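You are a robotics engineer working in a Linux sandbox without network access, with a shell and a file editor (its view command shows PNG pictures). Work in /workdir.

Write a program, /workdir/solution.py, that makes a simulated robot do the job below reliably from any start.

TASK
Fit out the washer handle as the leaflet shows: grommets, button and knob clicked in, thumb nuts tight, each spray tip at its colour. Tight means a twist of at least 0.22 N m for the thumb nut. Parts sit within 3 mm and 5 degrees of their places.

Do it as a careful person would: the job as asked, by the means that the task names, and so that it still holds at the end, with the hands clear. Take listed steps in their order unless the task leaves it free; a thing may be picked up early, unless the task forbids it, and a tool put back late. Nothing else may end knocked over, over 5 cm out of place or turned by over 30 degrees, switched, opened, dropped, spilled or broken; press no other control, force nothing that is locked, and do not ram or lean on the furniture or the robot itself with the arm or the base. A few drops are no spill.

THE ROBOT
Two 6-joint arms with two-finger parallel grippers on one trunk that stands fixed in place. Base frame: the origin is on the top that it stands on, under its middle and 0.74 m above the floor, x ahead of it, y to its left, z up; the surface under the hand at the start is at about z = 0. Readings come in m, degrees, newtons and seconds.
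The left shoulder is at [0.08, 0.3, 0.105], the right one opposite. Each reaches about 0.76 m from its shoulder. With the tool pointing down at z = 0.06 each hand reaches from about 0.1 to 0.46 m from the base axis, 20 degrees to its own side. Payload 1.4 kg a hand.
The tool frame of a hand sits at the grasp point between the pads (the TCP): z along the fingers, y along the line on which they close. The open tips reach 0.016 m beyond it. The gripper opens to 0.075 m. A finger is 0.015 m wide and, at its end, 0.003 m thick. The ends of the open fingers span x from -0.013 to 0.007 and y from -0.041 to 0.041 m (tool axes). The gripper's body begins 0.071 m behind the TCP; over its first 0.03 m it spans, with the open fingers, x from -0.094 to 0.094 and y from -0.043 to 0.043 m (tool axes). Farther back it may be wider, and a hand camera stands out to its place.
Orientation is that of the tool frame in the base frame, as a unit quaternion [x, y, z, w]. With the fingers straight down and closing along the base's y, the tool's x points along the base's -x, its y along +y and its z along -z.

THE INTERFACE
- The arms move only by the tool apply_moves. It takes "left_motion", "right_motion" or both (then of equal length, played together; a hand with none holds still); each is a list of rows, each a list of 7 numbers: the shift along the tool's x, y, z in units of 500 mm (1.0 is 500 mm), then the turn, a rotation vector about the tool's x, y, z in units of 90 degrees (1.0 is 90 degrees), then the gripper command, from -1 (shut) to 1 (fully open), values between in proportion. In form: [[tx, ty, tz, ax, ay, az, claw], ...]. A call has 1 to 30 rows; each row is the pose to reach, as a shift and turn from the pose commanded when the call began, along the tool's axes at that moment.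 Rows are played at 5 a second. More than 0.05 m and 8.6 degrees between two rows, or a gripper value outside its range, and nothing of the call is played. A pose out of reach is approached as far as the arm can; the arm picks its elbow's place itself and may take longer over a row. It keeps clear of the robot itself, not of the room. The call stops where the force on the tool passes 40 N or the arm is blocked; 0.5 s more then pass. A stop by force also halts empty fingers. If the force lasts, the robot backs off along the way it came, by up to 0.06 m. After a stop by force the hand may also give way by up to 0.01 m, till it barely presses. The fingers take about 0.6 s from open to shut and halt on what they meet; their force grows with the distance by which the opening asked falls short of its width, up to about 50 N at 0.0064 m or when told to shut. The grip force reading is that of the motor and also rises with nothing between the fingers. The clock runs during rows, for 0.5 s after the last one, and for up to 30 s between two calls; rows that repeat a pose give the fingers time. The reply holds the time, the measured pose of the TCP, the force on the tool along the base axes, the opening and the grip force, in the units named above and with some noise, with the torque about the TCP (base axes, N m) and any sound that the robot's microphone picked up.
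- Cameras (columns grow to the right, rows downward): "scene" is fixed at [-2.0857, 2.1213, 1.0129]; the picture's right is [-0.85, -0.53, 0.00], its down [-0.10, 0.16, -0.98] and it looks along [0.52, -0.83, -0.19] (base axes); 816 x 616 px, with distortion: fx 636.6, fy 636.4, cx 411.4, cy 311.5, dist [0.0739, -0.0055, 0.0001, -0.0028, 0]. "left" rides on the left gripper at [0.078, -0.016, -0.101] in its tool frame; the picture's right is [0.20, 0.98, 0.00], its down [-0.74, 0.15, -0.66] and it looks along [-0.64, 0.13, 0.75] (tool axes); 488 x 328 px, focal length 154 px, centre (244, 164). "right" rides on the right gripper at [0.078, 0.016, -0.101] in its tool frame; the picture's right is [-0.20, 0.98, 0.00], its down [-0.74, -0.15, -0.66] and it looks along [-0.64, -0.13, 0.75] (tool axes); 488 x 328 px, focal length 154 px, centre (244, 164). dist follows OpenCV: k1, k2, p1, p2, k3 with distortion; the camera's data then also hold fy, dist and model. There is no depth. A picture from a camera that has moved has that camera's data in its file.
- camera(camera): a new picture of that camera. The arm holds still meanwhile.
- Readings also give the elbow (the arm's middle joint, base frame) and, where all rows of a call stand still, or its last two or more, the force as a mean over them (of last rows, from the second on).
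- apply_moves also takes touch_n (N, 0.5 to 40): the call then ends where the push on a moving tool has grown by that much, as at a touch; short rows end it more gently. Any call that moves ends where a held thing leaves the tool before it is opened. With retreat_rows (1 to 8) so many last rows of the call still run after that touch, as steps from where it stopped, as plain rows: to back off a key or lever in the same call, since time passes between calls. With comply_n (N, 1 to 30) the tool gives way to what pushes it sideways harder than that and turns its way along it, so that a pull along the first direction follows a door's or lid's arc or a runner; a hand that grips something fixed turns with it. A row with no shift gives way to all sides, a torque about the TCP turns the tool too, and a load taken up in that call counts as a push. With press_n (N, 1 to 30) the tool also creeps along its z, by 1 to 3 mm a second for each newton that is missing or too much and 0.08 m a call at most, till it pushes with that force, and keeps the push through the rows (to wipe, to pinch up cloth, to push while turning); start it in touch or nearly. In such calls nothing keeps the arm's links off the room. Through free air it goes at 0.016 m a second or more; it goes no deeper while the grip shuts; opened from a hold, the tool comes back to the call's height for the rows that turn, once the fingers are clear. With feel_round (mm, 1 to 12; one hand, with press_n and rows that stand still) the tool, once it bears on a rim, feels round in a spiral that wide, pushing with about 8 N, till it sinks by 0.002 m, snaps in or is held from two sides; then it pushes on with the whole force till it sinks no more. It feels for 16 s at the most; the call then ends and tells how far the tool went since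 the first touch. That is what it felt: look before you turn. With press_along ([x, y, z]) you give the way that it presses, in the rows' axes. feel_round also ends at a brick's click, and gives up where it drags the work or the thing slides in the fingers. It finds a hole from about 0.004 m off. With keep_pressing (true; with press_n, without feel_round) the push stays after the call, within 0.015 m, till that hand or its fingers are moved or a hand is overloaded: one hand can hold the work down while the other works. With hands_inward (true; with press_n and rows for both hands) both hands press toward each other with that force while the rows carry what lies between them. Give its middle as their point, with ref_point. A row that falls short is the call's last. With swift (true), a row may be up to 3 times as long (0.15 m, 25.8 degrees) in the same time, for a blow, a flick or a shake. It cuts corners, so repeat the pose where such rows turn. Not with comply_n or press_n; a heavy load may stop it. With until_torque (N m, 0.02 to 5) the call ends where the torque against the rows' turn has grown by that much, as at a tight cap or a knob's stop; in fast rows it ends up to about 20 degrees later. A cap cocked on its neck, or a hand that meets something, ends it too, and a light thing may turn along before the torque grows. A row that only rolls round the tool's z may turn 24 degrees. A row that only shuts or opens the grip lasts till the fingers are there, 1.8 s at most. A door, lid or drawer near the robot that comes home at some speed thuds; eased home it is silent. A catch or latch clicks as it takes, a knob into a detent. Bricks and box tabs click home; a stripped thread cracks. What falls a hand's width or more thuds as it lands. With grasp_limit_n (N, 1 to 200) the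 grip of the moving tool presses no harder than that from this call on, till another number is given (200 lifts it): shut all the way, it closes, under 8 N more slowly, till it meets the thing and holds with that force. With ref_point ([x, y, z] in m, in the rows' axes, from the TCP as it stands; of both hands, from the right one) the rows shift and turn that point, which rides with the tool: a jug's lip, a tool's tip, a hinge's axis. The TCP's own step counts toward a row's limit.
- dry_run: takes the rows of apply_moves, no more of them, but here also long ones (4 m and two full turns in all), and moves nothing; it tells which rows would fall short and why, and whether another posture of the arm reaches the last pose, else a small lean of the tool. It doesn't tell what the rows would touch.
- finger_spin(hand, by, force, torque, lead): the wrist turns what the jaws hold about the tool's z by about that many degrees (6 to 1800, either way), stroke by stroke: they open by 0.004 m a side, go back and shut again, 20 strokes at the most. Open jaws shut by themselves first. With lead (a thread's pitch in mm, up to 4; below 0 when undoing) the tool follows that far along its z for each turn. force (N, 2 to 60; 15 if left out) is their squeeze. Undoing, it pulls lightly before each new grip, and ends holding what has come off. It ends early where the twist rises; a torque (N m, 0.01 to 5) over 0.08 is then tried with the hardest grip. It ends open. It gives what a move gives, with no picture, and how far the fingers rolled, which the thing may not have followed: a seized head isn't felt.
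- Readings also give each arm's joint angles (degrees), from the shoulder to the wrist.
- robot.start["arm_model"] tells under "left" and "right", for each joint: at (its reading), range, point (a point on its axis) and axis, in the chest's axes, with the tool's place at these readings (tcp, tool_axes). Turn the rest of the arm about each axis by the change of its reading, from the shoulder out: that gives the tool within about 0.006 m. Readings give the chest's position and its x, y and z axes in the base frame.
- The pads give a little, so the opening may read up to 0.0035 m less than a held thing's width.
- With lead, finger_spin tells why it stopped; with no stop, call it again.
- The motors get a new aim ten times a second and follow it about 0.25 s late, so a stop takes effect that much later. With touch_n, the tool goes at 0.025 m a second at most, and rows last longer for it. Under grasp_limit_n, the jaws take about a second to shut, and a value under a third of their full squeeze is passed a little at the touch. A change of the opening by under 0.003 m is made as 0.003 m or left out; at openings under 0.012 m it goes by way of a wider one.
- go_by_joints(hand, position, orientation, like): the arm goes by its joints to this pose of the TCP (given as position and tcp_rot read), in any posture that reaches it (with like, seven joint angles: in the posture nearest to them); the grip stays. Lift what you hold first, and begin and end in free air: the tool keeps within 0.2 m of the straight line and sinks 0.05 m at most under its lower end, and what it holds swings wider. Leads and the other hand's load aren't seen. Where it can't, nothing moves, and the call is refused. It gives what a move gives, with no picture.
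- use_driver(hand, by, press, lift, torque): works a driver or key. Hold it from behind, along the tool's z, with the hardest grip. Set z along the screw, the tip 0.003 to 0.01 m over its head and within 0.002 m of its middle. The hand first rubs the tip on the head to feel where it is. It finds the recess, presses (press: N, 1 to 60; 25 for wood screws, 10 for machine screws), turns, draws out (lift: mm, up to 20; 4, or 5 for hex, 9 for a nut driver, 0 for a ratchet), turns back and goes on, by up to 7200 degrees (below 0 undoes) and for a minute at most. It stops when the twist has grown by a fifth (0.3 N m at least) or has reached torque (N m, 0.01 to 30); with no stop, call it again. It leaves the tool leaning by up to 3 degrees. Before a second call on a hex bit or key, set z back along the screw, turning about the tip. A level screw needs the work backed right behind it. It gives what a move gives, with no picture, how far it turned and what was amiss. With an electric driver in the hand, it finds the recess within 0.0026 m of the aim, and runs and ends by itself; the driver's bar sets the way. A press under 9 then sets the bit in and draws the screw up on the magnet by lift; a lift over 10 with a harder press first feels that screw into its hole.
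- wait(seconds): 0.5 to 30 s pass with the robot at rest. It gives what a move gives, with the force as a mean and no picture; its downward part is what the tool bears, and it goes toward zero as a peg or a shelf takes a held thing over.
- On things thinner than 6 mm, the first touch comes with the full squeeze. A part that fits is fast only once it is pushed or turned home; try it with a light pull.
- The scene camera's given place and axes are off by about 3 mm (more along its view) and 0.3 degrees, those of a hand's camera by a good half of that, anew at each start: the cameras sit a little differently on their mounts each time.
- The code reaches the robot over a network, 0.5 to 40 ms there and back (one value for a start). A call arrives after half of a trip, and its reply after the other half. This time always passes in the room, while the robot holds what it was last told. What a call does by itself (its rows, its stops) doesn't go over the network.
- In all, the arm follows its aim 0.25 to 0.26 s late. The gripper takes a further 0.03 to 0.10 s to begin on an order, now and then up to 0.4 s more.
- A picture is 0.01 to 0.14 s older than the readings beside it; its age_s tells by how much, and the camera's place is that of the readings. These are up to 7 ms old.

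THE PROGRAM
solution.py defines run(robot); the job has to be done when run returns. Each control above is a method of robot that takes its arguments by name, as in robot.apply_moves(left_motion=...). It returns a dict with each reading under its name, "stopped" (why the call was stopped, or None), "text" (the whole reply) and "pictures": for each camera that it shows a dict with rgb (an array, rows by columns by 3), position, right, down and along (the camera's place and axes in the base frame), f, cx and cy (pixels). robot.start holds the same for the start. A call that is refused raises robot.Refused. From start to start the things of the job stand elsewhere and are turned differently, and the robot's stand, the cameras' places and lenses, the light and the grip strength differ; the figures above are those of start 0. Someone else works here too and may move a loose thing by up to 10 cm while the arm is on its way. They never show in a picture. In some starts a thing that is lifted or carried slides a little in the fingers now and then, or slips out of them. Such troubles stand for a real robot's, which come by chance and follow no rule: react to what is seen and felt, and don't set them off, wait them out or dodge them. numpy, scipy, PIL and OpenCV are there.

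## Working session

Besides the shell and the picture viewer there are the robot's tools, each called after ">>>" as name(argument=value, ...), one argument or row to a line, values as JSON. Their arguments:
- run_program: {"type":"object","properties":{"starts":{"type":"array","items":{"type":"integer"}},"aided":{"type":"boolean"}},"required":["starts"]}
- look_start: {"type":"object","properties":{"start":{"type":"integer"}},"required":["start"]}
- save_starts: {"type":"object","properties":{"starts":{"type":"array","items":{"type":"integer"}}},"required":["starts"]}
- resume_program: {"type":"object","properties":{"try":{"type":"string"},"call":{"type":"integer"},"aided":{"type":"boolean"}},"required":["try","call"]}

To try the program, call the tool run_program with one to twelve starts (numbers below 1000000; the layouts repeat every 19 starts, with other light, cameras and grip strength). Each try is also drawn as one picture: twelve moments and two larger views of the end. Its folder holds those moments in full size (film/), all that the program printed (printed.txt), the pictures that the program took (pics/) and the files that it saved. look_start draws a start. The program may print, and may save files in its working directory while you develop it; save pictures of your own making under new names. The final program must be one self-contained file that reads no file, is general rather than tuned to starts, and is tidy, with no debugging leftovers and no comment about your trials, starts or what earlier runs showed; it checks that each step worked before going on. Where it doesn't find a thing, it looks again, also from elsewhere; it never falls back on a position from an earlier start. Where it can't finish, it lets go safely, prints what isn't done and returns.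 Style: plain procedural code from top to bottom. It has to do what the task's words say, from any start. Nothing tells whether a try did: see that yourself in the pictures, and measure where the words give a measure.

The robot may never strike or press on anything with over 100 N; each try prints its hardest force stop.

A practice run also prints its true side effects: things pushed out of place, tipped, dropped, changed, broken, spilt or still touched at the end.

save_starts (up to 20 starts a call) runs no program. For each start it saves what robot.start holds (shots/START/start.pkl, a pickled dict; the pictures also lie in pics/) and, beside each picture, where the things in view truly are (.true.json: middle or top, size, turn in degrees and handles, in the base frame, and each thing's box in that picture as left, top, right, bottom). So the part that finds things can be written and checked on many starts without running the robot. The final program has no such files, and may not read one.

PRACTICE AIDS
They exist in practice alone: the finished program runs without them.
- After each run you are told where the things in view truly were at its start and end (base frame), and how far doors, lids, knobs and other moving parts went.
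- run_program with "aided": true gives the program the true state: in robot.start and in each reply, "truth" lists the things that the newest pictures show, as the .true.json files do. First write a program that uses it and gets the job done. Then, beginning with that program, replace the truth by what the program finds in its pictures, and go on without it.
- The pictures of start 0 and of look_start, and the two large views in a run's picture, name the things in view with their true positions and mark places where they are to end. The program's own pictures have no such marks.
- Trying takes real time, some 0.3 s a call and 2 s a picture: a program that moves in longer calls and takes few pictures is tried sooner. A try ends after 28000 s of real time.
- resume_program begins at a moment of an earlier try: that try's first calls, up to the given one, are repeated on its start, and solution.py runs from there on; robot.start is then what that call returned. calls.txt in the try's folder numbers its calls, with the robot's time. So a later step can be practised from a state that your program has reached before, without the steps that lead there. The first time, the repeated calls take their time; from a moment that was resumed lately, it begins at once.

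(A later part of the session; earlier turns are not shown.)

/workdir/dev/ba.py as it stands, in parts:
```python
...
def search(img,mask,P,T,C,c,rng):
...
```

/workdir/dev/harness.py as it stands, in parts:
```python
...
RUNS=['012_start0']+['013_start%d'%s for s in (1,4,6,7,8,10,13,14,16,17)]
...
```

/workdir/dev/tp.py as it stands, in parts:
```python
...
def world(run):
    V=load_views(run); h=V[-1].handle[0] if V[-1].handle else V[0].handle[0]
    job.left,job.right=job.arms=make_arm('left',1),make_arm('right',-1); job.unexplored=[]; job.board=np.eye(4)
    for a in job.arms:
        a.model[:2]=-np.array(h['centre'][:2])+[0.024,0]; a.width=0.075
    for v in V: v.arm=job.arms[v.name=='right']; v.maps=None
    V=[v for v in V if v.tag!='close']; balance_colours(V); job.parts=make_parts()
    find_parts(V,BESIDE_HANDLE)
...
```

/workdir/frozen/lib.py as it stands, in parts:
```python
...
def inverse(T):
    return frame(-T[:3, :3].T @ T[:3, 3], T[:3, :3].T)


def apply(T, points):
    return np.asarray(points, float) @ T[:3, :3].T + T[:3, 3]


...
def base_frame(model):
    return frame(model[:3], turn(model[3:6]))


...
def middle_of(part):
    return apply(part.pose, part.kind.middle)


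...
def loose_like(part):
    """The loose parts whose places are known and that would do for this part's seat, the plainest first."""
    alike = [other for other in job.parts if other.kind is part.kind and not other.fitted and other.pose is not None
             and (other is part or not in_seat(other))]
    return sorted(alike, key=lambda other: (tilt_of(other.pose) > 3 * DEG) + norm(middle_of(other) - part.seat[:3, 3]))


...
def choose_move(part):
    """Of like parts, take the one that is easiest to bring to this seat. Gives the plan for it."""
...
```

```bash
cd /workdir; grep -h "^#.*pick thumb nut" runs/02[2357]_start*/notes.txt | cut -c1-330 | head -70; grep -l . runs/*start35/notes.txt runs/*start54/notes.txt runs/*start16/notes.txt 2>/dev/null
```

```text
#513 v116 pick thumb nut left 0.7 lean0 0.89 [-0.4 0.8 0.1] e [0.4 -0.2 1.1] w32.4 UNFIT 23 0.85 grip 0.87 [0.5 0.3 0.1] hand 0.86 hand 0.61 [0.4 0.0 0.8] 0 enter [-0.4 0.1 -6.4] t2.2 4:0.7
#665 v134 UNFIT 24 0.96 pick thumb nut left 0.9 lean8 0.90 [-0.2 2.0 0.2] e [0.3 -1.1 0.0] w32.4 UNFIT 18 0.78 grip 0.76 [-0.4 0.3 0.0] UNFIT 78 0.39 hand 0.75 hand 0.74 enter [-0.9 0.8 -0.5] t1.8 hand 0.80 hand 0.76 enter [-1.1 1.4 -0.5] t1.8 hand 0.77 hand 0.75 enter [0.4 0.2 -1.9] t2.0 hand 0.71 urged [1.0 -0.4 -7.4] 4:0.4
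#463 v100 pick thumb nut left 1.2 lean0 0.83 [-0.6 -1.5 -0.0] e [-0.3 0.7 -0.3] w32.4 grip 0.83 [0.8 0.3 0.0] hand 0.82 hand 0.57 enter [-1.4 0.1 -5.4] t2.2 4:1.6
#603 v116 pick thumb nut left 2.4 lean24 0.91 [0.6 0.7 0.1] e [-0.4 -0.2 -0.2] w32.4 grip 0.87 [0.7 -0.1 0.1] hand 0.71 hand 0.83 enter [-0.2 -0.4 -0.8] t1.7 hand 0.82 hand 0.87 enter [0.5 0.0 -1.7] t2.1 hand 0.83 urged [0.5 1.4 -8.0] 4:-0.3
#517 v120 pick thumb nut left 0.7 lean0 0.90 [-0.0 0.8 0.1] e [-0.1 1.0 0.3] w32.5 grip 0.84 [-0.1 0.1 0.0] hand 0.80 OFF 1.2 hand 0.83 hand 0.81 enter [1.7 -0.4 0.4] t0.9 hand 0.78 hand 0.62 [0.3 0.0 0.7] 0 enter [-1.7 -0.1 -5.1] t3.5 4:1.8
#657 v133 pick thumb nut left 1.0 lean8 0.89 [0.0 0.5 0.1] e [-0.1 -0.3 -0.1] w32.5 grip 0.77 [0.1 0.5 0.1] hand 0.73 hand 0.75 enter [0.4 0.4 -6.8] t1.6 4:0.1
#619 v136 pick thumb nut left 0.8 lean0 0.91 [1.7 0.7 0.1] e [0.4 0.1 -0.3] w32.4 grip 0.86 [-0.0 0.6 0.0] hand 0.83 hand 0.70 enter [-1.2 0.1 -6.6] t1.9 4:0.6
#749 v150 pick thumb nut left 8.7 lean22 0.89 [0.4 -1.5 -0.1] e [-0.8 -0.5 0.2] w32.4 grip 0.86 [-0.5 0.1 0.0] down 0 0.0 [-178.6 -79.4 5.8] t36 1.6 hand 0.77
#765 v155 pick thumb nut right 1.0 lean6 0.39 [-0.6 2.3 0.4] examine thumb nut 0.89 [-186.8 -66.5 9.9] t0
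#791 v159 pick thumb nut left 1.0 lean8 0.87 [0.9 -0.2 0.0] e [0.0 -0.3 0.2] w32.4 grip 0.77 [0.8 -0.3 0.1] hand 0.75 hand 0.75 enter [1.5 0.1 -6.5] t0.8 4:0.6
#529 v117 pick thumb nut left 1.2 lean8 0.87 [0.4 1.1 0.1] e [-1.0 0.1 -0.9] w32.7 grip 0.71 [0.3 0.3 0.1] hand 0.75 hand 0.80 enter [-1.0 0.2 -6.5] t0.9 4:0.8
#660 v130 pick thumb nut left 0.9 lean8 0.90 [1.1 -0.3 0.1] e [0.2 0.9 0.6] w32.7 grip 0.78 [0.2 0.4 0.1] hand 0.74 hand 0.70 enter [-0.4 0.6 -6.2] t0.5 4:0.6
#436 v102 pick thumb nut left 0.7 lean0 0.88 [0.7 -0.6 0.1] e [0.2 -0.8 -0.2] w32.3 grip 0.85 [-0.3 0.0 0.0] hand 0.78 hand 0.60 [0.3 -0.1 0.5] 0 enter [-1.0 0.1 -5.9] t2.2 4:1.2
#647 v120 pick thumb nut left 0.8 lean8 0.90 [0.4 -1.1 0.1] e [1.0 -0.1 0.1] w32.3 grip 0.76 [0.2 0.4 0.1] hand 0.74 hand 0.75 enter [0.0 0.2 -6.9] t1.6 4:0.3
#503 v123 UNFIT 22 0.39 pick thumb nut left 0.7 lean0 0.90 [0.4 0.6 0.1] e [-0.1 0.0 0.9] w32.5 UNFIT 15 0.38 grip 0.85 [0.7 0.2 0.1] hand 0.85 hand 0.55 enter [-0.4 0.4 -7.2] t1.6 4:-0.1
#650 v141 pick thumb nut left 1.5 lean8 0.89 [0.0 0.5 0.1] e [-0.0 -0.1 0.3] w32.5 grip 0.75 [-0.3 0.0 0.0] UNFIT 82 0.38 hand 0.72 hand 0.71 enter [-0.6 -1.3 -0.6] t1.3 hand 0.71 hand 0.69 enter [-0.6 -0.5 -0.7] t1.5 hand 0.70 hand 0.63 enter [1.6 -1.5 -1.6] t1.9 hand 0.73 urged [1.1 -0.5 -7.6] 4:-0.1
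#557 v128 pick thumb nut left 1.8 lean8 0.73 [0.7 0.1 0.0] e [-0.7 0.2 -0.2] w17.2
#583 v134 pick thumb nut left 0.7 lean0 0.90 [-0.4 -0.2 -0.0] e [0.8 -0.0 1.1] w32.3 grip 0.85 [-0.1 1.0 0.1] hand 0.82 hand 0.48 enter [-0.0 0.1 -7.4] t1.7 4:-0.3
#706 v146 pick thumb nut left 25.9 lean33 0.80 [-1.7 -0.3 -0.2] e [0.3 0.5 -1.0] w32.5 grip 0.77 [-0.1 1.2 -0.0] down 1 0.0 [83.4 345.4 17.8] t36 1.0 hand 0.84
#735 v152 pick thumb nut left 0.8 lean8 0.91 [-0.3 -0.4 -0.0] e [0.0 -0.6 0.3] w32.3 grip 0.78 [-0.0 0.8 0.0] hand 0.70 UNFIT 64 0.33 hand 0.68 enter [-0.8 0.9 -6.6] t1.4 4:-0.4
#552 v130 pick thumb nut left 0.8 lean0 0.91 [0.3 0.1 0.0] e [-0.4 -0.7 -0.1] w32.5 UNFIT 25 0.78 grip 0.82 [-0.0 0.9 0.0] hand 0.75 hand 0.49 enter [-1.0 0.1 -6.9] t1.9 4:0.2
#681 v144 pick thumb nut left 1.0 lean8 0.89 [2.5 0.2 0.0] e [-0.5 -0.3 0.9] w32.5 grip 0.78 [-0.4 0.7 0.0] hand 0.68 hand 0.66 enter [0.7 0.0 -2.1] t1.9 hand 0.74 urged [-0.1 -0.0 -7.4] 4:-0.2
#550 v138 pick thumb nut left 0.7 lean0 0.88 [0.3 -0.2 -0.1] e [-0.6 -0.2 0.3] w32.6 UNFIT 13 0.37 grip 0.83 [-0.5 0.3 0.0] hand 0.82 hand 0.43 enter [-1.3 0.4 -6.7] t2.4 4:0.1
#761 v158 pick thumb nut left 0.6 lean0 0.88 [-0.6 -0.1 -0.1] e [-0.8 -0.8 0.0] w32.6 grip 0.79 [-0.3 0.5 0.0] hand 0.79 hand 0.78 enter [-0.1 -0.0 -6.8] t0.9 4:0.1
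#613 v141 wide pick thumb nut left 0.7 lean0 0.91 [-0.1 -2.5 0.1] e [0.3 0.1 -1.1] w32.4 wide grip 0.80 [1.6 0.7 0.1] hand 0.84 hand 0.82 enter [1.2 0.5 -3.7] t0.8 4:-0.6
#776 v157 pick thumb nut left 0.9 lean8 0.90 [1.1 -1.6 0.0] e [0.4 0.7 0.9] w32.4 grip 0.78 [0.1 0.3 0.1] hand 0.76 OFF 1.4 hand 0.71 OFF 1.7 hand 0.73 OFF 1.5 hand 0.71 hand 0.73 enter [0.3 0.1 -7.4] t1.6 4:-0.3
#573 v131 pick thumb nut left 1.3 lean0 0.81 [-0.1 -1.1 0.0] e [-0.6 0.9 0.1] w32.4 grip 0.84 [-0.2 0.1 0.0] hand 0.77 wide hand 0.70 enter [1.6 -0.3 -7.9] t0.8 4:-0.6
#710 v145 pick thumb nut left 2.3 lean24 0.89 [-1.6 1.1 -0.0] e [-0.7 -0.8 -0.3] w32.4 grip 0.88 [0.9 -0.1 0.1] hand 0.83 hand 0.78 enter [1.9 -0.8 -1.2] t0.4 wide hand 0.76 urged [1.8 0.9 -7.1] 4:0.8
#403 v92 wide pick thumb nut left 0.7 lean0 0.90 [2.4 1.3 0.0] e [0.4 -0.1 -0.1] w32.5 grip 0.82 [-1.4 -1.2 -0.1] hand 0.80 hand 0.60 enter [-1.5 -0.2 -5.7] t1.3 4:1.9
#544 v106 pick thumb nut left 1.0 lean8 0.90 [-0.9 1.1 0.0] e [0.3 -0.6 0.2] w32.5 grip 0.75 [-0.0 0.4 0.1] hand 0.71 OFF 1.7 hand 0.73 hand 0.74 enter [0.2 0.2 -6.7] t1.8 4:-0.3
#639 v154 pick thumb nut left 0.7 lean0 0.89 [-0.1 0.4 -0.0] e [-0.6 -0.7 0.7] w32.3 grip 0.85 [-0.1 0.3 0.0] hand 0.83 hand 0.54 enter [-0.5 0.2 -6.6] t2.5 4:0.1
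#767 v167 pick thumb nut left 0.9 lean8 0.88 [0.2 1.1 -0.0] e [0.2 -0.1 1.2] w32.5 grip 0.77 [-0.0 0.2 0.0] hand 0.70 hand 0.73 enter [0.6 -0.2 -6.8] t0.9 4:-0.1
#448 v106 wide pick thumb nut left 0.7 lean0 0.92 [0.1 0.2 0.1] e [0.5 0.3 0.9] w32.6 grip 0.85 [0.2 0.7 0.0] hand 0.71 hand 0.68 enter [1.9 0.0 0.8] t1.4 hand 0.74 hand 0.51 enter [-1.8 -0.1 -4.9] t2.9 4:2.2
#579 v119 pick thumb nut left 1.0 lean8 0.89 [0.6 0.1 0.0] e [0.4 -1.1 0.6] w32.6 grip 0.77 [-0.0 0.8 0.1] hand 0.75 hand 0.75 enter [-0.1 0.1 -6.7] t1.4 4:-0.2
#516 v130 pick thumb nut left 0.7 lean0 0.90 [-0.5 0.2 -0.0] e [0.3 0.9 -0.1] w32.4 grip 0.87 [-0.3 0.4 0.0] hand 0.76 hand 0.64 [0.1 0.0 1.7] 1 enter [0.1 0.2 -6.0] t2.4 4:1.0
#653 v143 pick thumb nut left 0.8 lean8 0.90 [0.2 -0.3 0.0] e [0.3 -0.6 0.5] w32.4 grip 0.77 [-0.0 0.7 0.1] hand 0.69 hand 0.63 enter [-0.2 -0.0 -6.5] t0.9 4:0.6
#602 v129 pick thumb nut left 0.8 lean0 0.89 [0.5 0.3 -0.0] e [-0.5 -0.1 0.3] w32.5 grip 0.81 [-0.2 -0.2 -0.0] wide hand 0.73 wide hand 0.81 enter [0.8 0.1 -2.6] t0.5 wide hand 0.78 urged [1.2 -0.2 -7.4] 4:0.2
#746 v143 pick thumb nut left 2.5 lean24 0.89 [-0.1 0.2 -0.1] e [0.2 -1.0 1.1] w32.5 grip 0.90 [0.5 0.6 0.0] wide hand 0.71 OFF 1.7 hand 0.79 hand 0.81 enter [-0.7 0.9 -6.3] t1.0 4:-0.1
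#439 v99 pick thumb nut left 1.6 lean8 0.83 [0.4 -0.8 0.1] e [0.4 0.7 -0.3] w32.6 grip 0.74 [0.1 0.2 0.0] hand 0.66 hand 0.75 enter [2.6 -0.8 1.0] t0.5 hand 0.75 hand 0.83 enter [-2.2 0.3 -5.8] t3.3 4:1.5
#572 v112 pick thumb nut left 0.9 lean8 0.90 [-0.3 -0.0 0.1] e [0.4 -0.0 0.8] w32.6 grip 0.78 [-0.0 0.5 0.1] hand 0.74 wide hand 0.75 enter [1.9 -0.8 -8.6] t1.8 4:-2.2
#446 v100 pick thumb nut left 0.8 lean0 0.90 [-0.7 0.9 0.1] e [0.1 -0.3 0.4] w32.5 grip 0.84 [-0.6 -0.7 -0.0] hand 0.80 hand 0.56 [0.4 0.0 0.7] 0 enter [-0.9 -0.0 -5.7] t2.2 4:1.4
#594 v117 wide pick thumb nut left 1.0 lean8 0.89 [-0.2 -0.6 0.1] e [-0.5 -0.3 1.1] w32.5 wide grip 0.76 [1.4 0.4 0.1] hand 0.78 hand 0.73 enter [-0.7 -0.9 -1.4] t1.4 hand 0.73 urged [-1.4 -0.9 -1.4] hand 0.72 hand 0.67 enter [0.1 -0.5 -2.4] t2.0 hand 0.62 urged [0.8 -0.7 -8.1] 4:-1.0
#436 v119 pick thumb nut left 0.8 lean0 0.90 [1.4 0.0 -0.1] e [-0.9 -0.2 0.4] w32.6 grip 0.83 [-1.0 -0.3 -0.0] hand 0.72 hand 0.50 enter [-0.7 -0.0 -7.4] t2.0 4:-0.2
#642 v137 wide pick thumb nut left 0.8 lean0 0.89 [-0.3 -0.3 -0.1] e [-0.6 -0.4 1.1] w32.6 grip 0.82 [-0.3 0.3 0.0] hand 0.80 hand 0.77 enter [0.1 0.1 -6.9] t1.6 4:0.4
#574 v154 pick thumb nut left 0.7 lean0 0.90 [0.0 0.4 0.1] e [-1.0 0.0 0.9] w32.4 grip 0.84 [-0.3 -0.1 0.0] hand 0.82 hand 0.69 [0.4 -0.1 0.8] 0 enter [-0.8 -0.1 -5.5] t2.7 4:1.6
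#782 v172 pick thumb nut left 0.7 lean0 0.91 [-0.0 -0.1 0.1] e [-0.4 -0.6 0.5] w32.4 grip 0.84 [-0.1 0.5 0.1] hand 0.83 hand 0.82 enter [0.2 0.5 -7.0] t1.4 4:-0.3
#586 v129 wide pick thumb nut left 0.7 lean0 0.89 [0.5 -1.0 0.1] e [-0.1 0.1 0.0] w32.6 grip 0.79 [0.3 0.3 0.1] hand 0.84 hand 0.53 enter [0.0 0.1 -7.0] t1.4 4:-0.4
#732 v143 pick thumb nut left 0.9 lean8 0.91 [-0.1 -0.1 0.1] e [0.2 -0.6 -0.1] w32.5 grip 0.74 [0.2 0.2 0.1] hand 0.69 OFF 1.7 hand 0.76 hand 0.64 enter [0.5 0.1 -7.1] t0.9 4:-0.3
#481 v104 pick thumb nut left 0.7 lean0 0.91 [0.1 -0.2 0.0] e [-0.5 -0.8 0.6] w32.4 grip 0.85 [-0.3 0.2 0.0] hand 0.82 hand 0.48 enter [-0.6 -0.2 -6.2] t2.4 4:0.6
#610 v117 pick thumb nut left 0.8 lean8 0.90 [0.1 -0.3 0.0] e [0.4 0.7 0.2] w32.4 grip 0.76 [-0.3 0.1 0.0] hand 0.71 hand 0.72 enter [-0.2 0.2 -6.6] t1.2 4:0.0
#433 v98 wide pick thumb nut left 0.8 lean0 0.90 [0.2 -0.7 0.1] e [-1.1 -0.3 0.7] w32.6 grip 0.84 [0.4 0.1 0.0] hand 0.83 hand 0.57 [0.3 0.1 0.6] 0 enter [-0.5 0.2 -5.9] t2.2 4:1.2
#569 v111 pick thumb nut left 1.1 lean8 0.91 [-0.1 0.1 0.1] e [-0.3 -0.5 -0.4] w32.6 grip 0.77 [0.1 0.4 0.1] hand 0.70 hand 0.75 enter [0.7 0.1 -7.2] t1.0 4:-0.4
#591 v130 pick thumb nut left 0.8 lean0 0.91 [-0.0 0.3 0.0] e [-0.4 -1.0 0.6] w32.5 grip 0.85 [-0.0 0.3 0.0] hand 0.82 hand 0.62 enter [0.3 0.1 -7.0] t1.6 4:0.2
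#719 v144 pick thumb nut left 9.2 lean24 0.87 [0.4 0.4 -0.1] e [0.1 -0.6 0.9] w32.5 grip 0.87 [-0.1 0.0 -0.0] down 1 0.0 [-178.6 -79.4 5.8] t36 1.6 hand 0.78
#745 v150 pick thumb nut right 1.0 lean0 0.86 [0.4 -1.5 -0.0] e [0.7 0.0 0.5] w32.5 wide grip 0.79 [0.2 0.9 0.0] hand 0.81 hand 0.85 enter [0.2 -0.7 -5.6] t1.2 4:0.9
#474 v113 wide pick thumb nut left 1.0 lean0 0.81 [-0.0 -1.9 0.1] e [-1.1 -1.3 -0.9] w32.4 wide grip 0.74 [-0.2 0.2 0.0] hand 0.71 hand 0.48 enter [-0.1 0.1 -6.9] t1.9 4:0.1
#605 v126 pick thumb nut left 0.9 lean8 0.88 [-0.4 0.0 -0.0] e [1.0 0.6 -0.3] w32.4 grip 0.78 [-0.2 0.0 0.0] hand 0.71 hand 0.70 enter [0.5 -0.2 -6.8] t0.6 4:-0.3
#544 v122 pick thumb nut left 0.7 lean0 0.89 [0.1 -0.0 0.1] e [-0.2 -1.0 1.0] w32.4 grip 0.85 [-0.3 0.1 0.0] hand 0.76 hand 0.64 enter [-0.4 0.4 -6.5] t1.9 4:0.7
#682 v136 pick thumb nut left 0.8 lean8 0.89 [0.5 -0.0 0.1] e [-0.3 0.1 0.9] w32.4 grip 0.76 [-0.6 -0.0 0.0] hand 0.69 OFF 2.8 hand 0.74 hand 0.72 enter [0.1 0.1 -6.8] t0.9 4:-0.2
#492 v106 pick thumb nut left 0.8 lean0 0.91 [-0.1 -0.8 0.1] e [-0.0 -0.6 -0.6] w32.5 grip 0.85 [-0.2 -0.0 0.0] hand 0.82 hand 0.51 [0.3 -0.1 0.6] 0 enter [0.2 -0.0 -6.5] t1.1 4:0.6
#638 v120 pick thumb nut left 0.8 lean0 0.89 [0.1 0.2 0.1] e [0.1 0.3 -1.5] w32.5 grip 0.85 [-0.3 -0.1 0.0] hand 0.85 OFF 1.3 hand 0.82 hand 0.82 enter [0.2 0.2 -7.0] t0.2 4:0.3
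#518 v118 pick thumb nut left 0.7 lean0 0.90 [0.1 0.5 0.0] e [0.3 -0.4 0.4] w32.5 grip 0.84 [-0.0 -0.1 0.0] hand 0.84 hand 0.50 enter [-0.8 0.2 -5.9] t1.7 4:1.1
#654 v132 pick thumb nut left 1.6 lean16 0.82 [-0.0 0.4 0.1] e [0.9 -0.4 1.0] w32.5 grip 0.84 [-0.3 -0.4 -0.0] hand 0.85 hand 0.84 enter [1.7 -0.7 -1.0] t0.5 hand 0.88 urged [0.4 -0.2 -7.1] 4:0.5
#416 v95 pick thumb nut left 0.8 lean0 0.89 [0.5 0.3 0.1] e [-0.5 -0.3 -0.1] w32.6 grip 0.82 [0.3 1.0 0.1] hand 0.83 hand 0.81 enter [0.2 -1.2 -7.7] t1.1 4:-0.7
#568 v110 pick thumb nut left 2.5 lean24 0.88 [-0.1 0.1 0.1] e [0.0 0.4 -0.0] w32.4 grip 0.88 [0.4 0.6 0.1] hand 0.81 OFF 1.1 hand 0.86 OFF 1.4 hand 0.86 hand 0.84 enter [0.0 -0.4 -4.1] t1.1 4:-1.2
runs/022_start35/notes.txt
runs/025_start54/notes.txt
```

```bash
cd /workdir; cat dev/tp.py | head -60; cat dev/full.py
```

```text
from harness import *; library(globals())
def note(*a,**k): pass
def world(run):
    V=load_views(run); h=V[-1].handle[0] if V[-1].handle else V[0].handle[0]
    job.left,job.right=job.arms=make_arm('left',1),make_arm('right',-1); job.unexplored=[]; job.board=np.eye(4)
    for a in job.arms:
        a.model[:2]=-np.array(h['centre'][:2])+[0.024,0]; a.width=0.075
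    for v in V: v.arm=job.arms[v.name=='right']; v.maps=None
    V=[v for v in V if v.tag!='close']; balance_colours(V); job.parts=make_parts()
    find_parts(V,BESIDE_HANDLE)
if __name__=='__main__':
  for run in [r for r in RUNS if len(sys.argv)<2 or r.split('start')[1] in sys.argv[1:]]:
    t0=time.time(); world(run); out=[]; t1=time.time(); T=pickle.load(open(f'/workdir/runs/{run}/truth.pkl','rb'))
    for p in job.parts:
        if p.pose is None: out.append('MISSING '+p.kind.name); continue
        t=min([t for t in T if t['name'] in p.kind.name] or [dict(at=np.zeros(3),tilt=0)],key=lambda t:norm(t['at']-middle_of(p))); e=(middle_of(p)-t['at'])*1000; tl=tilt_of(p.pose)/DEG
        if norm(e)>5.5 or abs(tl-t['tilt'])>6: out.append(f"ERR {p.kind.name} e{e.round()} tilt {tl:.0f}/{t['tilt']}")
    for p in job.parts:
        if not loose_like(p): continue
        m=choose_move(p); tl=tilt_of(p.pose)/DEG
        if m is None: out.append(f'{p.kind.name[:5]}{middle_of(p)[:2].round(2)} t{tl:.0f} NONE')
        elif m.stopovers or m.cost>5 or tl>8: out.append(f"{p.kind.name[:5]} t{tl:.0f} {m.arm.name[0]} {m.cost:.1f}"+(f" ->{m.stopovers[0].state[0]} t{tilt_of(m.stopovers[0].rest)/DEG:.0f}" if m.stopovers else ''))
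        if p.kind is NUT:
            c,a,h,l=plan_strokes(p)
            if c>4: out.append(f'str {a.name[0]} {c:.1f} {l/DEG:.0f}')
        p.pose=p.seat; p.fitted=True
    print(run,job.left.model[:2].round(2),round(t1-t0),round(time.time()-t1),'s',out,flush=True)
_run=run
def out_of_time(): return job.reply['clock']>CAP
def experiment(robot):
    try: _run(robot)
    finally: note(end=True)
    T=[]
    for L in robot.truths[::-1][:14]:
        for t in L:
            if t['name'] in PART_NAMES and not any(o['name']==t['name'] and norm(np.array(o['centre'])-t['centre'])<0.008 for o in T): T.append(dict(t,at=to_work(t['centre'])))
    bad=[]
    for p in job.parts if T else []:
        want=apply(p.seat,p.kind.middle); c=[t for t in T if t['name'] in p.kind.name]
        t=min(c,key=lambda t:norm(t['at']-want)) if c else None
        if t is None or norm(t['at']-want)>0.03: bad.append(p.kind.name+' unseen')
        elif norm((t['at']-want)[:2])>0.003 or abs((t['at']-want)[2])>0.002 or t['tilt']>3: bad.append('%s %s t%d'%(p.kind.name,((t['at']-want)*1e3).round(),t['tilt']))
    N=open('notes.txt').read()
    print('VERDICT',bad,{k:N.count(k) for k in ('pick ','enter ','NOT ENT','NO WAY','NO PLAN','STOP','OFF','SLIP','UNFIT','stock','examine','thud','pop') if N.count(k)})
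```

```bash
cd /workdir/dev; grep -h "thumb nut" ../runs/025_start54/notes.txt ../runs/022_start35/notes.txt | grep pick | cut -c1-300; cat > tq.py <<'E'
from tp import *
for run in [r for r in RUNS if len(sys.argv)<2 or r.split('start')[1] in sys.argv[1:]]:
    world(run); out=[]
    for p in job.parts:
        if not loose_like(p): continue
        m=choose_move(p)
        if m:
            k=[i for i,g in enumerate(p.kind.grips) if g is m.grip or np.allclose(g,m.grip)][0]; gc=p.kind.grip_costs[k]
            pitch=np.arccos(-m.grip[2,2])/DEG
            if p.kind is NUT or gc>0 and not m.stopovers: out.append(f"{p.kind.name[:5]}{apply(inverse(base_frame(m.arm.model)),middle_of(p))[:2].round(2)} gc{gc:.1f} p{pitch:.0f} c{m.cost:.1f}{' via' if m.stopovers else ''}")
        p.pose=p.seat; p.fitted=True
    print(run,out,flush=True)
E
timeout 570 python tq.py
```

```text
#439 v99 pick thumb nut left 1.6 lean8 0.83 [0.4 -0.8 0.1] e [0.4 0.7 -0.3] w32.6 grip 0.74 [0.1 0.2 0.0] hand 0.66 hand 0.75 enter [2.6 -0.8 1.0] t0.5 hand 0.75 hand 0.83 enter [-2.2 0.3 -5.8] t3.3 4:1.5
#572 v112 pick thumb nut left 0.9 lean8 0.90 [-0.3 -0.0 0.1] e [0.4 -0.0 0.8] w32.6 grip 0.78 [-0.0 0.5 0.1] hand 0.74 wide hand 0.75 enter [1.9 -0.8 -8.6] t1.8 4:-2.2
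#557 v128 pick thumb nut left 1.8 lean8 0.73 [0.7 0.1 0.0] e [-0.7 0.2 -0.2] w17.2
#583 v134 pick thumb nut left 0.7 lean0 0.90 [-0.4 -0.2 -0.0] e [0.8 -0.0 1.1] w32.3 grip 0.85 [-0.1 1.0 0.1] hand 0.82 hand 0.48 enter [-0.0 0.1 -7.4] t1.7 4:-0.3
#706 v146 pick thumb nut left 25.9 lean33 0.80 [-1.7 -0.3 -0.2] e [0.3 0.5 -1.0] w32.5 grip 0.77 [-0.1 1.2 -0.0] down 1 0.0 [83.4 345.4 17.8] t36 1.0 hand 0.84
#735 v152 pick thumb nut left 0.8 lean8 0.91 [-0.3 -0.4 -0.0] e [0.0 -0.6 0.3] w32.3 grip 0.78 [-0.0 0.8 0.0] hand 0.70 UNFIT 64 0.33 hand 0.68 enter [-0.8 0.9 -6.6] t1.4 4:-0.4
012_start0 ['thumb[0.18 0.55] gc0.0 p0 c0.8', 'thumb[0.27 0.55] gc0.0 p0 c0.8']
013_start1 ['hose [0.15 0.41] gc1.0 p8 c2.8', 'thumb[0.3  0.44] gc0.0 p0 c0.7', 'thumb[0.26 0.51] gc0.0 p8 c0.9', 'yello[ 0.41 -0.23] gc0.6 p32 c4.3']
013_start4 ['hose [0.23 0.43] gc1.0 p0 c2.4', 'thumb[0.34 0.5 ] gc0.0 p0 c0.8', 'thumb[0.27 0.53] gc0.0 p8 c0.9']
013_start6 ['gun h[0.49 0.51] gc1.0 p16 c3.1', 'thumb[0.21 0.38] gc0.0 p0 c0.7', 'thumb[0.31 0.41] gc0.0 p8 c1.0', 'tip c[ 0.47 -0.33] gc0.6 p48 c10.6']
013_start7 ['gun h[0.37 0.52] gc1.0 p8 c3.6', 'thumb[0.21 0.46] gc0.0 p0 c0.7', 'thumb[0.29 0.53] gc0.0 p72 c8.6 via']
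013_start8 ['thumb[0.16 0.44] gc0.0 p0 c1.4', 'thumb[0.3  0.47] gc0.0 p8 c0.9']
013_start10 ['soap [0.5  0.51] gc0.6 p48 c7.0', 'gun h[0.42 0.47] gc1.0 p8 c2.3', 'thumb[0.21 0.57] gc0.0 p0 c0.7', 'thumb[0.32 0.58] gc0.0 p8 c0.8', 'white[ 0.36 -0.15] gc0.6 p24 c3.9']
013_start13 ['hose [0.25 0.45] gc1.0 p0 c2.4', 'gun h[0.47 0.61] gc1.0 p16 c3.1', 'thumb[0.3  0.59] gc0.0 p0 c0.8', 'thumb[0.22 0.6 ] gc0.0 p8 c0.8', 'yello[ 0.41 -0.15] gc0.6 p32 c4.8']
013_start14 ['hose [0.2 0.3] gc1.0 p8 c3.4', 'gun h[0.3  0.43] gc1.0 p0 c3.2', 'thumb[0.29 0.38] gc0.0 p0 c0.7', 'thumb[0.19 0.4 ] gc0.0 p16 c1.6']
013_start16 ['thumb[0.15 0.39] gc0.0 p0 c1.2', 'thumb[0.29 0.43] gc0.0 p8 c0.9', 'yello[ 0.41 -0.25] gc0.6 p32 c4.4']
013_start17 ['thumb[0.19 0.37] gc0.0 p0 c0.7', 'thumb[0.29 0.43] gc0.0 p8 c1.0', 'red s[ 0.33 -0.29] gc0.6 p48 c8.7', 'yello[ 0.42 -0.28] gc0.6 p32 c4.9']
```

```bash
cd /workdir; cat dev/rp.py dev/ua.py; ls runs/028_start92/pics | grep png | tr '\n' ' '
```

```text
import sys,glob,cv2,numpy as np
# rp.py RUN n,n,...: raw pictures of an unaided try, turned upright
run=sys.argv[1]; ims=[]
for n in sys.argv[2].split(','):
    for f in sorted(glob.glob(f'/workdir/runs/{run}/pics/{int(n):03d}_*.png')):
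        im=cv2.imread(f)
        if 'scene' in f: im=cv2.resize(im,(488,328))
        else: im=im[::-1,::-1].copy()
        im=(255*(im/255)**0.7).astype('u1')
        cv2.putText(im,f.split('/')[-1][:-4],(4,16),0,0.55,(0,255,255),1); ims.append(im)
c=3
while len(ims)%c: ims.append(np.zeros_like(ims[0]))
cv2.imwrite('/tmp/m.png',np.vstack([np.hstack(ims[i:i+c]) for i in range(0,len(ims),c)]))
# place the cameras of an unaided try's pictures offline
from harness import *; library(globals()); import json
def note(*a,**k): pass
job.board=np.eye(4); job.random=np.random.default_rng(0); job.picture_size=(328,488); job.parts=make_parts()
job.left,job.right=job.arms=make_arm('left',1),make_arm('right',-1)
def uview(run,name,origin,width=0.033,tries=60):
    d=json.load(open(f'/workdir/runs/{run}/pics/{name}.json')); job.focal=d['f']; arm=job.left if 'left' in name else job.right
    v=Record(arm=arm,image=cv2.imread(f'/workdir/runs/{run}/pics/{name}.png')[...,::-1].astype('f4'),f=d['f'],centre=np.array([d['cx'],d['cy']])-.5,covers=[*FIXTURE],free=free_of_hand(arm,width),maps=None,fitted=True)
    read=frame(np.array(d['position'])-[*origin,0],np.c_[d['right'],d['down'],d['along']]); u,_,w=np.linalg.svd(read[:3,:3]); read[:3,:3]=u@w
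    sp=np.r_[[.006]*3,[2.5*DEG]*3]; fits=[]
    for k in range(tries):
        v.pose=read
        s=nudged(read if k<tries*.6 else max(fits,key=lambda f:f[1])[3],job.random.normal(size=6)*sp*(1 if k<tries*.6 else .3))
        fits.append((*fit_camera(v,s,np.diag(sp**2)*4,(14,9,6,4,3,2,1.5)),v.pose))
    _,h,s,v.pose=max(fits,key=lambda f:f[1]); v.read=read
    print(name,h,round(s,2),step_between(read,v.pose)*np.r_[[1e3]*3,[1/DEG]*3]); return v
if __name__=='__main__':
    V=[uview('028_start92',n,(0.314,0.091)) for n in ('540_left','549_left','556_left')]
    balance_colours(V); ims=[]
    for v in V[:2]:
        tool=v.pose@inverse(v.arm.mount); print('tool',tool[:3,3]*1e3,'lean',np.arccos(-tool[2,2])/DEG)
        fits=[]
        for k in range(150):
            c=apply(tool,[0.001,0,0.017]+job.random.normal(size=3)*[.003,.001,.003])
            s=frame(c,turn(tool[:3,1]*job.random.uniform(-35,35)*DEG)@rot_z(job.random.uniform(0,60)*DEG))@frame(-NUT.middle)
            fits.append(fit_part([v],NUT,s,np.r_[.002,.002,.002,[6*DEG]*3],FIXTURE))
        fits.sort(key=lambda f:-f.share)
        for f in fits[:8]: print('%.2f'%f.share,'base of nut',f.pose[:3,3]*1e3,'axis',f.pose[:3,2],'tilt %.0f'%(tilt_of(f.pose)/DEG),'in tool',apply(inverse(tool)@f.pose,[0,0,.0145])*1e3)
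        im,pix=crop(v,middle_of(fits[0]),.04,500,.55); dots(im,pix(apply(fits[0].pose,outline(v,NUT,fits[0].pose)[0][:,:3]))); dots(im,pix(circle(STUD_X,STUD_Y,PANEL_Z+.021,.003,.001)),(0,255,255)); ims.append(im)
    cv2.imwrite('/tmp/m.png',np.hstack(ims))
000_left.png 000_right.png 000_scene.png 007_left.png 011_left.png 014_left.png 018_left.png 020_left.png 026_right.png 030_right.png 032_right.png 035_right.png 039_right.png 043_left.png 045_left.png 048_left.png 052_left.png 054_left.png 058_left.png 060_left.png 064_left.png 071_right.png 075_right.png 079_right.png 082_right.png 086_right.png 090_right.png 095_left.png 1002_left.png 1005_left.png 1007_left.png 1009_left.png 1012_left.png 1016_left.png 1019_left.png 101_left.png 1021_left.png 1023_left.png 1025_left.png 1028_left.png 1030_left.png 1032_left.png 1034_left.png 1036_left.png 1039_left.png 103_left.png 1042_left.png 1045_left.png 1048_left.png 1050_left.png 1052_left.png 1054_left.png 1057_left.png 1059_left.png 105_left.png 1061_left.png 1063_left.png 1066_left.png 1069_left.png 1071_left.png 1073_left.png 1075_left.png 1077_left.png 1079_left.png 1082_left.png 1084_left.png 114_left.png 122_left.png 124_left.png 138_left.png 142_left.png 145_left.png 147_left.png 158_left.png 160_left.png 162_left.png 164_left.png 174_left.png 179_left.png 181_left.png 192_left.png 198_left.png 200_left.png 204_left.png 206_left.png 217_left.png 219_left.png 229_left.png 235_left.png 242_left.png 245_left.png 256_right.png 263_right.png 265_right.png 267_right.png 277_right.png 285_right.png 287_right.png 301_right.png 305_right.png 307_right.png 309_right.png 320_right.png 327_right.png 329_right.png 339_right.png 343_right.png 345_right.png 347_right.png 357_right.png 365_right.png 367_right.png 384_left.png 386_left.png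 388_left.png 394_left.png 397_left.png 402_left.png 410_left.png 412_left.png 421_left.png 423_left.png 426_left.png 441_left.png 443_left.png 446_left.png 449_left.png 453_left.png 463_left.png 474_left.png 478_left.png 483_left.png 489_left.png 493_left.png 497_left.png 500_left.png 504_left.png 508_left.png 518_left.png 522_left.png 526_left.png 531_left.png 536_left.png 540_left.png 549_left.png 556_left.png 559_left.png 562_left.png 564_left.png 568_left.png 571_left.png 574_left.png 576_left.png 578_left.png 580_left.png 583_left.png 588_left.png 592_left.png 599_left.png 606_left.png 609_left.png 627_left.png 645_left.png 663_left.png 686_left.png 717_left.png 719_left.png 721_left.png 724_right.png 728_right.png 732_right.png 742_right.png 744_right.png 752_right.png 754_right.png 757_right.png 760_right.png 770_right.png 772_right.png 780_right.png 783_right.png 786_right.png 790_right.png 793_right.png 798_right.png 804_right.png 810_left.png 812_left.png 814_left.png 817_left.png 820_left.png 822_left.png 824_left.png 826_left.png 828_left.png 832_left.png 836_left.png 843_left.png 845_left.png 849_left.png 852_left.png 856_left.png 866_left.png 868_left.png 876_left.png 881_left.png 883_left.png 886_right.png 890_right.png 893_right.png 899_right.png 901_right.png 909_right.png 911_right.png 915_right.png 918_right.png 925_right.png 933_right.png 935_right.png 942_right.png 946_right.png 950_right.png 952_right.png 954_right.png 963_right.png 965_right.png 967_right.png 972_right.png 979_right.png 981_right.png 983_right.png 985_right.png 988_right.png 991_right.png 993_right.png 999_left.png 
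```

```bash
cd /workdir; python dev/rp.py 028_start92 518,522,526,531,536,540,549,556,559; cd dev; timeout 500 python ua.py 2>&1 | tail -22; cp /tmp/m.png /tmp/m2.png; cd ..;  python dev/rp.py 028_start92 518,522,526,531,536,540,549,556,559
```

```text
540_left 271 0.68 [ 6.3283  6.8428  1.3068  1.8962  3.8758 -1.246 ]
549_left 272 0.7 [ 6.8855  2.9712  3.1386  1.8541  3.7877 -1.2637]
556_left 301 0.7 [ 6.7337  5.796   1.0166  1.6448  3.6801 -1.34  ]
tool [-56.7963 144.8475  96.0062] lean 3.136934328344295
0.82 base of nut [-59.5363 144.9976  72.2973] axis [-0.1326 -0.0014  0.9912] tilt 8 in tool [5.041  0.5516 9.1224]
0.82 base of nut [-60.5802 144.8104  72.55  ] axis [-0.0546 -0.004   0.9985] tilt 3 in tool [4.9446 0.3119 8.7756]
0.82 base of nut [-60.0595 144.6406  71.9927] axis [-0.0912  0.017   0.9957] tilt 5 in tool [4.9762 0.4682 9.3676]
0.80 base of nut [-60.3173 144.304   73.3287] axis [-0.1214  0.0289  0.9922] tilt 7 in tool [5.6206 0.2716 8.0608]
0.80 base of nut [-60.0395 144.5249  73.0259] axis [-0.1468  0.0296  0.9887] tilt 9 in tool [5.7219 0.5168 8.4014]
0.77 base of nut [-59.7329 144.9869  71.2097] axis [-0.0651 -0.0013  0.9979] tilt 4 in tool [ 4.3008  0.5627 10.1445]
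0.77 base of nut [-57.9225 145.0941  68.9807] axis [-0.0871  0.0081  0.9962] tilt 5 in tool [ 2.8994  0.8597 12.449 ]
0.76 base of nut [-58.189  145.0089  72.3394] axis [-0.2577 -0.0017  0.9662] tilt 15 in tool [5.5204 0.5778 9.4217]
tool [-58.0129 143.4443  86.9434] lean 1.6133434875429435
0.74 base of nut [-62.563  143.8121  64.3451] axis [-0.1119 -0.0311  0.9932] tilt 7 in tool [5.9416 0.0722 8.3654]
0.73 base of nut [-61.8769 143.8523  63.7567] axis [-0.1341 -0.0093  0.9909] tilt 8 in tool [5.5528 0.4234 8.9754]
0.73 base of nut [-61.8628 143.8229  63.7249] axis [-0.1433 -0.0174  0.9895] tilt 8 in tool [5.6739 0.279  9.0315]
0.73 base of nut [-55.1656 144.3249  63.713 ] axis [-0.6223 -0.0185  0.7825] tilt 39 in tool [ 5.8284  0.7807 12.0486]
0.72 base of nut [-61.0679 143.9648  60.7951] axis [-0.0574  0.003   0.9983] tilt 3 in tool [ 3.547   0.6847 11.7736]
0.71 base of nut [-63.4165 143.7951  64.5612] axis [-0.0307 -0.0131  0.9994] tilt 2 in tool [5.6208 0.309  8.0493]
0.71 base of nut [-61.8243 143.4658  63.0002] axis [-0.1008  0.0233  0.9946] tilt 6 in tool [4.9971 0.5003 9.6627]
0.71 base of nut [-58.1321 143.5854  66.294 ] axis [-0.5339 -0.0216  0.8453] tilt 32 in tool [7.6249 0.0187 8.6092]
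```

View /tmp/m.png

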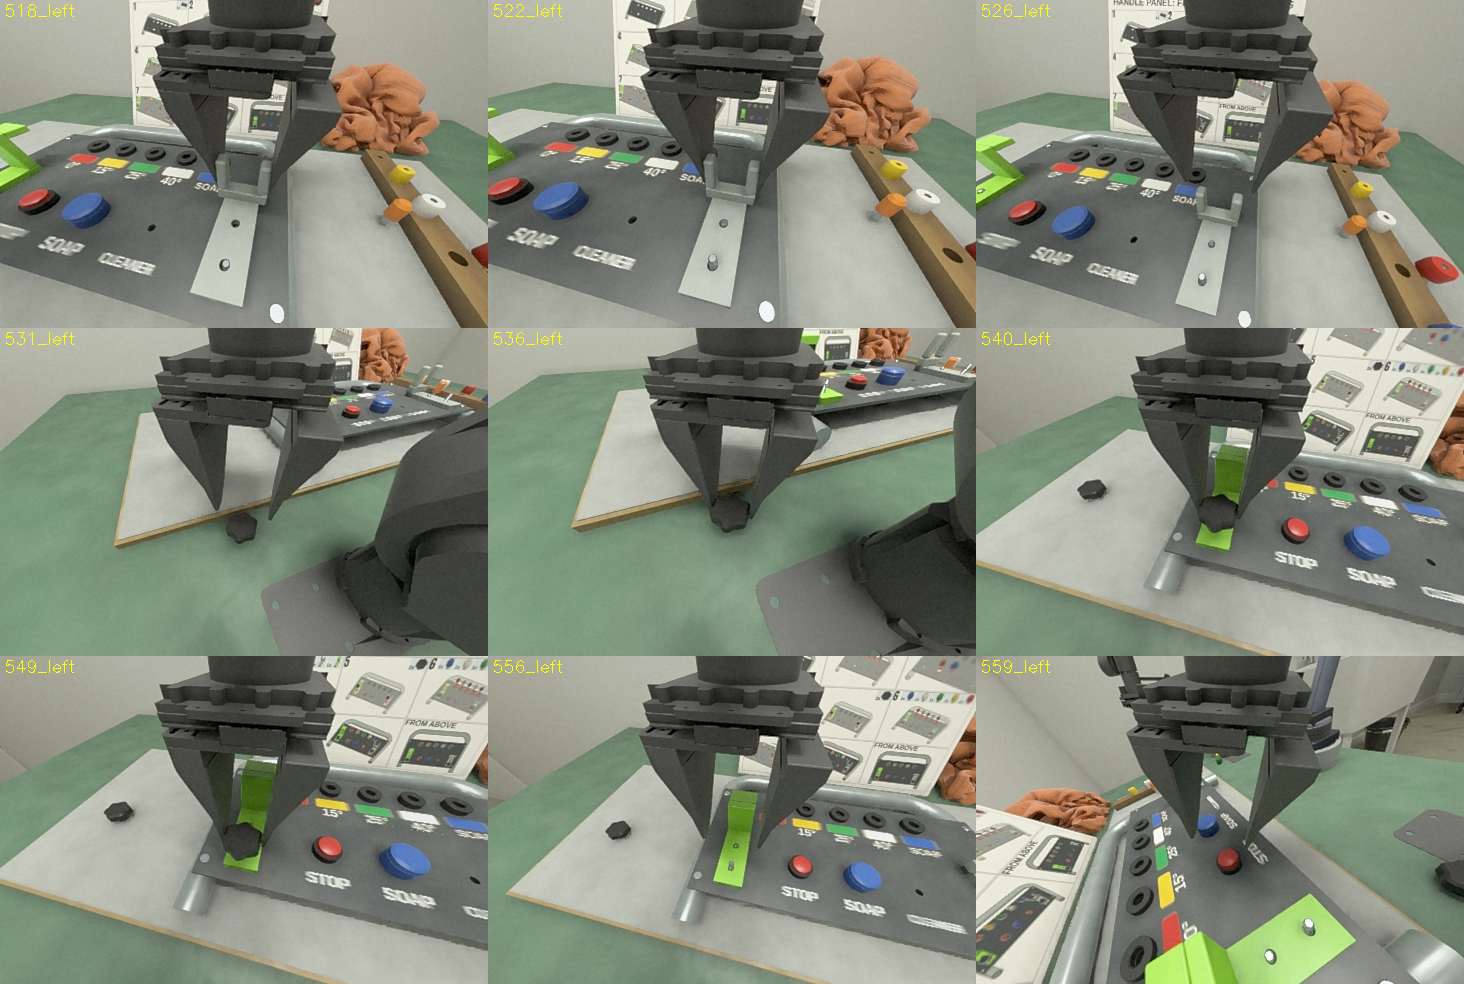

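```bash
cd /workdir; ./build.sh; diff final_028.py final.py; cat build.sh
```

```text
unused globals []
attributes never read set()
2468 lines; longer than 130: []
1779c1779
<                    sure=False, pushes=0, turned=0.0, clicked=False, fitted=False, failures=0)
---
>                    sure=False, pushes=0, regrips=0, turned=0.0, clicked=False, fitted=False, failures=0)
1984a1985,1989
>     if kind.turns == 1 and fit.share < 0.4 and part.regrips < 2:
>         # A bracket has turned in the closing jaws.
>         part.regrips, part.sure = part.regrips + 1, False
>         let_go(arm)
>         return False
2173a2179,2190
> def fingertips_on(part, top, width, way=(0, 0, 0)):
>     """The arm and the tool pose that suit best to stand the fingertips on a part's top and follow it along a way."""
>     angles = np.array(list(itertools.product(range(0, 360, 15), range(-24, 37, 12), (0, -24, 24)))) * DEG
>     tools = np.array([[frame(place + 0.008 * UP - axes @ [0.0005, 0, 0.008], axes) for place in (top, top + way)]
>                       for axes in itertools.starmap(tool_axes, angles)]).reshape(-1, 4, 4)
>     costs = np.array([tool_costs(arm, tools, np.full(len(tools), width - SPARE_WIDTH), surroundings(arm, part), not any(way))
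>                       + arm.parked for arm in job.arms]).reshape(2, -1, 2).max(2)
>     side, k = np.unravel_index(costs.argmin(), costs.shape)
>     job.arms[side].failures.append(tools[2 * k])
>     return job.arms[side], tools[2 * k] if np.isfinite(costs.min()) else None
> 
> 
2178,2179d2194
<     turns = [tool_axes(heading * DEG, pitch * DEG) for heading in range(0, 360, 15) for pitch in (-12, 0, 12, 24, 36)]
<     tools = np.array([frame(top + 0.008 * UP - axes @ [0.0005, 0, 0.008], axes) for axes in turns])
2181,2186c2196,2197
<     costs = np.array([tool_costs(arm, tools, np.full(len(tools), width - SPARE_WIDTH), surroundings(arm, upper), True)
<                       + arm.parked for arm in job.arms])
<     side, k = np.unravel_index(costs.argmin(), costs.shape)
<     arm, tool = job.arms[side], tools[k]
<     arm.failures.append(tool)
<     if np.isfinite(costs.min()) and use(arm) and travel(arm, shifted(tool, (0.014 + rise) * UP), width):
---
>     arm, tool = fingertips_on(upper, top, width)
>     if tool is not None and use(arm) and travel(arm, shifted(tool, (0.014 + rise) * UP), width):
2196a2208,2243
> def way_out(part):
>     """The short way over the bench that takes a part to where it is gripped most easily, or None."""
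>     skin, best = apply(part.pose, part.kind.skin), (np.inf, None)
>     for way in [rot_z(heading * DEG) @ [0.035, 0, 0] for heading in range(0, 360, 30)]:
>         swept = skin + np.array([0.4, 0.7, 1])[:, None, None] * way
>         if drop_height(swept).max() < 0.002 and gap_of(swept, np.zeros(1), others_of(part) + BACKDROP).min() > 0.002:
>             poses = pick_poses(part.kind, shifted(part.pose, way))
>             cost = min(reach_table(arm, part, poses)[1].min() for arm in job.arms)
>             best = min(best, (cost, way), key=lambda pair: pair[0])
>     return best[1]
> 
> 
> def crest(part, shift):
>     """The point of a part's top that lies by a shift from over its centre."""
>     plumb = apply(part.pose, part.kind.centre) + shift + np.arange(0.05, -0.01, -0.001)[:, None] * UP
>     return plumb[gap_of(plumb[:, None], np.zeros(1), solids_of([part]), 0.03).clip(0).argmin()]
> 
> 
> def draw_out(part):
>     """Drag a part that the fingers can't get round into the open. Gives whether there was a way to try that."""
>     way = way_out(part)
>     if way is None:
>         return False
>     top = max((crest(part, share * way) for share in (0.15, 0)), key=lambda point: point[2].round(4))
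>     arm, tool = fingertips_on(part, top, 0.004, way)
>     if tool is None or not use(arm) or not travel(arm, above(arm, tool, 0.03), 0.004):
>         return False
>     look(arm)
>     if approach(arm, tool):
>         shifts = np.r_[0, np.linspace(0, 1, 8), 1][:, None] * way - 0.002 * UP
>         play(arm, [pushing(arm, shifted(tool, shift), 4, top + shift) for shift in shifts])
>     back_off(arm)
>     lose(part)
>     return True
> 
> 
2343,2348c2390,2396
<     """Pick a part up and take it to its seat or to the next stopover."""
<     arm = move.arm
<     if pick_up(part, move):
<         part.pushes, part.turned, part.clicked = 0, 0.0, False
<         if not (set_down(arm, move.stopovers) if move.stopovers else insert(arm)):
<             put_aside(arm)
---
>     """Pick a part up and take it to its seat or to the next stopover. Gives whether it came into the hand."""
>     if not pick_up(part, move):
>         return False
>     part.pushes, part.turned, part.clicked = 0, 0.0, False
>     if not (set_down(move.arm, move.stopovers) if move.stopovers else insert(move.arm)):
>         put_aside(move.arm)
>     return True
2357,2358c2405,2406
<     stuck = 0
<     for attempt in range(20):
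---
>     stuck, balked = 0, 0
>     for _ in range(26):
2363c2411,2412
<         if part.pose is not None and in_seat(part) and stuck < (1 if part.kind.turns == 1 else 4):
---
>         seated = part.pose is not None and in_seat(part)
>         if seated and stuck < (1 if part.kind.turns == 1 else 4):
2367c2416
<         if not ready_for(part):
---
>         if not ready_for(part) or seated and part.kind is NUT:
2370,2378c2419,2428
<         if move is None:
<             other = loose_like(part)[0]
<             if other.sure and attempt > 2:
<                 return
<             search_near(middle_of(other)) if other.sure else examine(other)
<         elif not part.sure:
<             examine(part)
<         elif part.kind is NUT and stuck:
<             return
---
>         loose = part if move else loose_like(part)[0]
>         if not loose.sure:
>             examine(loose)
>         elif move and balked < 4:
>             stuck, balked = 0, 0 if carry(part, move) else balked + 1
>         elif not balked:
>             search_near(middle_of(loose))
>             balked = 1
>         elif not in_seat(loose) and draw_out(loose) or move:
>             balked = 0
2380,2381c2430
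<             stuck = 0
<             carry(part, move)
---
>             return
#!/bin/bash
# build.sh: the self-contained program, without the note() lines, in final.py
cat /workdir/src/p1*.py > /tmp/cat.py
for f in /workdir/src/p[2-9]*.py; do printf '\n\n' >> /tmp/cat.py; cat $f >> /tmp/cat.py; done
grep -vE '^\s*note\(' /tmp/cat.py > /workdir/final.py
python /workdir/dev/lint.py /workdir/final.py
```

```bash
cd /workdir; python - <<'E'
import re,glob,numpy as np,collections
D=collections.defaultdict(list)
for f in glob.glob('runs/02[257]_start*/notes.txt'):
    for l in open(f):
        m=re.search(r'pick (.*?) (left|right) .* e \[(.*?)\].* grip ([\d.]+) \[(.*?)\](.*)',l)
        if m:
            e=np.array(m[3].split(),float); g=np.array(m[5].split(),float); k=m[1].split()[-1]
            D[k].append((np.hypot(*(e+g)[:2]),np.hypot(*(g-e)[:2]),np.hypot(*g[:2]),float(m[4]),f.split('/')[1],m[6][:140]))
for k,v in D.items():
    a=np.array([x[:3] for x in v]); print(k,len(v),np.percentile(a,[50,90,97,100],axis=0).T.round(1).tolist())
for k,v in D.items():
    for x in v:
        if x[0]>3.2: print(k,np.round(x[:4],1),*x[4:])
E
```

```text
grommet 170 [[0.9, 1.8, 2.4, 4.9], [1.1, 2.1, 3.1, 3.8], [0.6, 1.6, 2.4, 3.5]]
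button 37 [[0.9, 1.5, 1.8, 2.5], [0.7, 1.2, 1.4, 1.8], [0.3, 0.7, 0.9, 1.0]]
knob 36 [[1.1, 2.0, 2.6, 3.0], [0.9, 2.0, 3.0, 3.4], [0.6, 1.9, 2.2, 2.9]]
hook 36 [[0.8, 1.3, 1.4, 1.7], [0.8, 1.8, 1.8, 2.1], [0.6, 1.1, 1.2, 1.6]]
holder 34 [[1.0, 1.5, 1.8, 2.1], [0.7, 1.6, 1.7, 1.8], [0.5, 1.1, 1.3, 1.3]]
nut 63 [[0.9, 1.3, 1.7, 2.1], [0.9, 1.6, 2.0, 2.1], [0.5, 1.0, 1.5, 1.8]]
tip 183 [[0.8, 1.4, 1.9, 2.1], [0.8, 1.4, 1.8, 2.7], [0.4, 0.9, 1.2, 2.4]]
cleaner 29 [[0.6, 1.2, 1.3, 1.7], [1.0, 1.3, 1.3, 1.4], [0.4, 0.6, 0.7, 0.9]]
grommet [4.9 2.6 2.2 0.8] 025_start39  hand 0.73 wide hand 0.73 OFF 7.1 wide hand 0.65 OFF 6.7 hand 0.69 [0.2 0.1 0.7] 0 OFF 6.6 hand 0.68 OFF 7.4 hand 0.69 [0.2 0.1 0.7] 0 OFF 6
grommet [4.  3.1 3.5 0.7] 022_start35  hand 0.79 UNFIT 22 0.10 hand 0.83 hand 0.85 enter [-1.3 1.5 -2.1] t0.4 hand 0.80 [-0.4 -0.2 -0.4] 0 hand 0.82 enter [-0.4 0.5 -2.1] t0.7 ha
```

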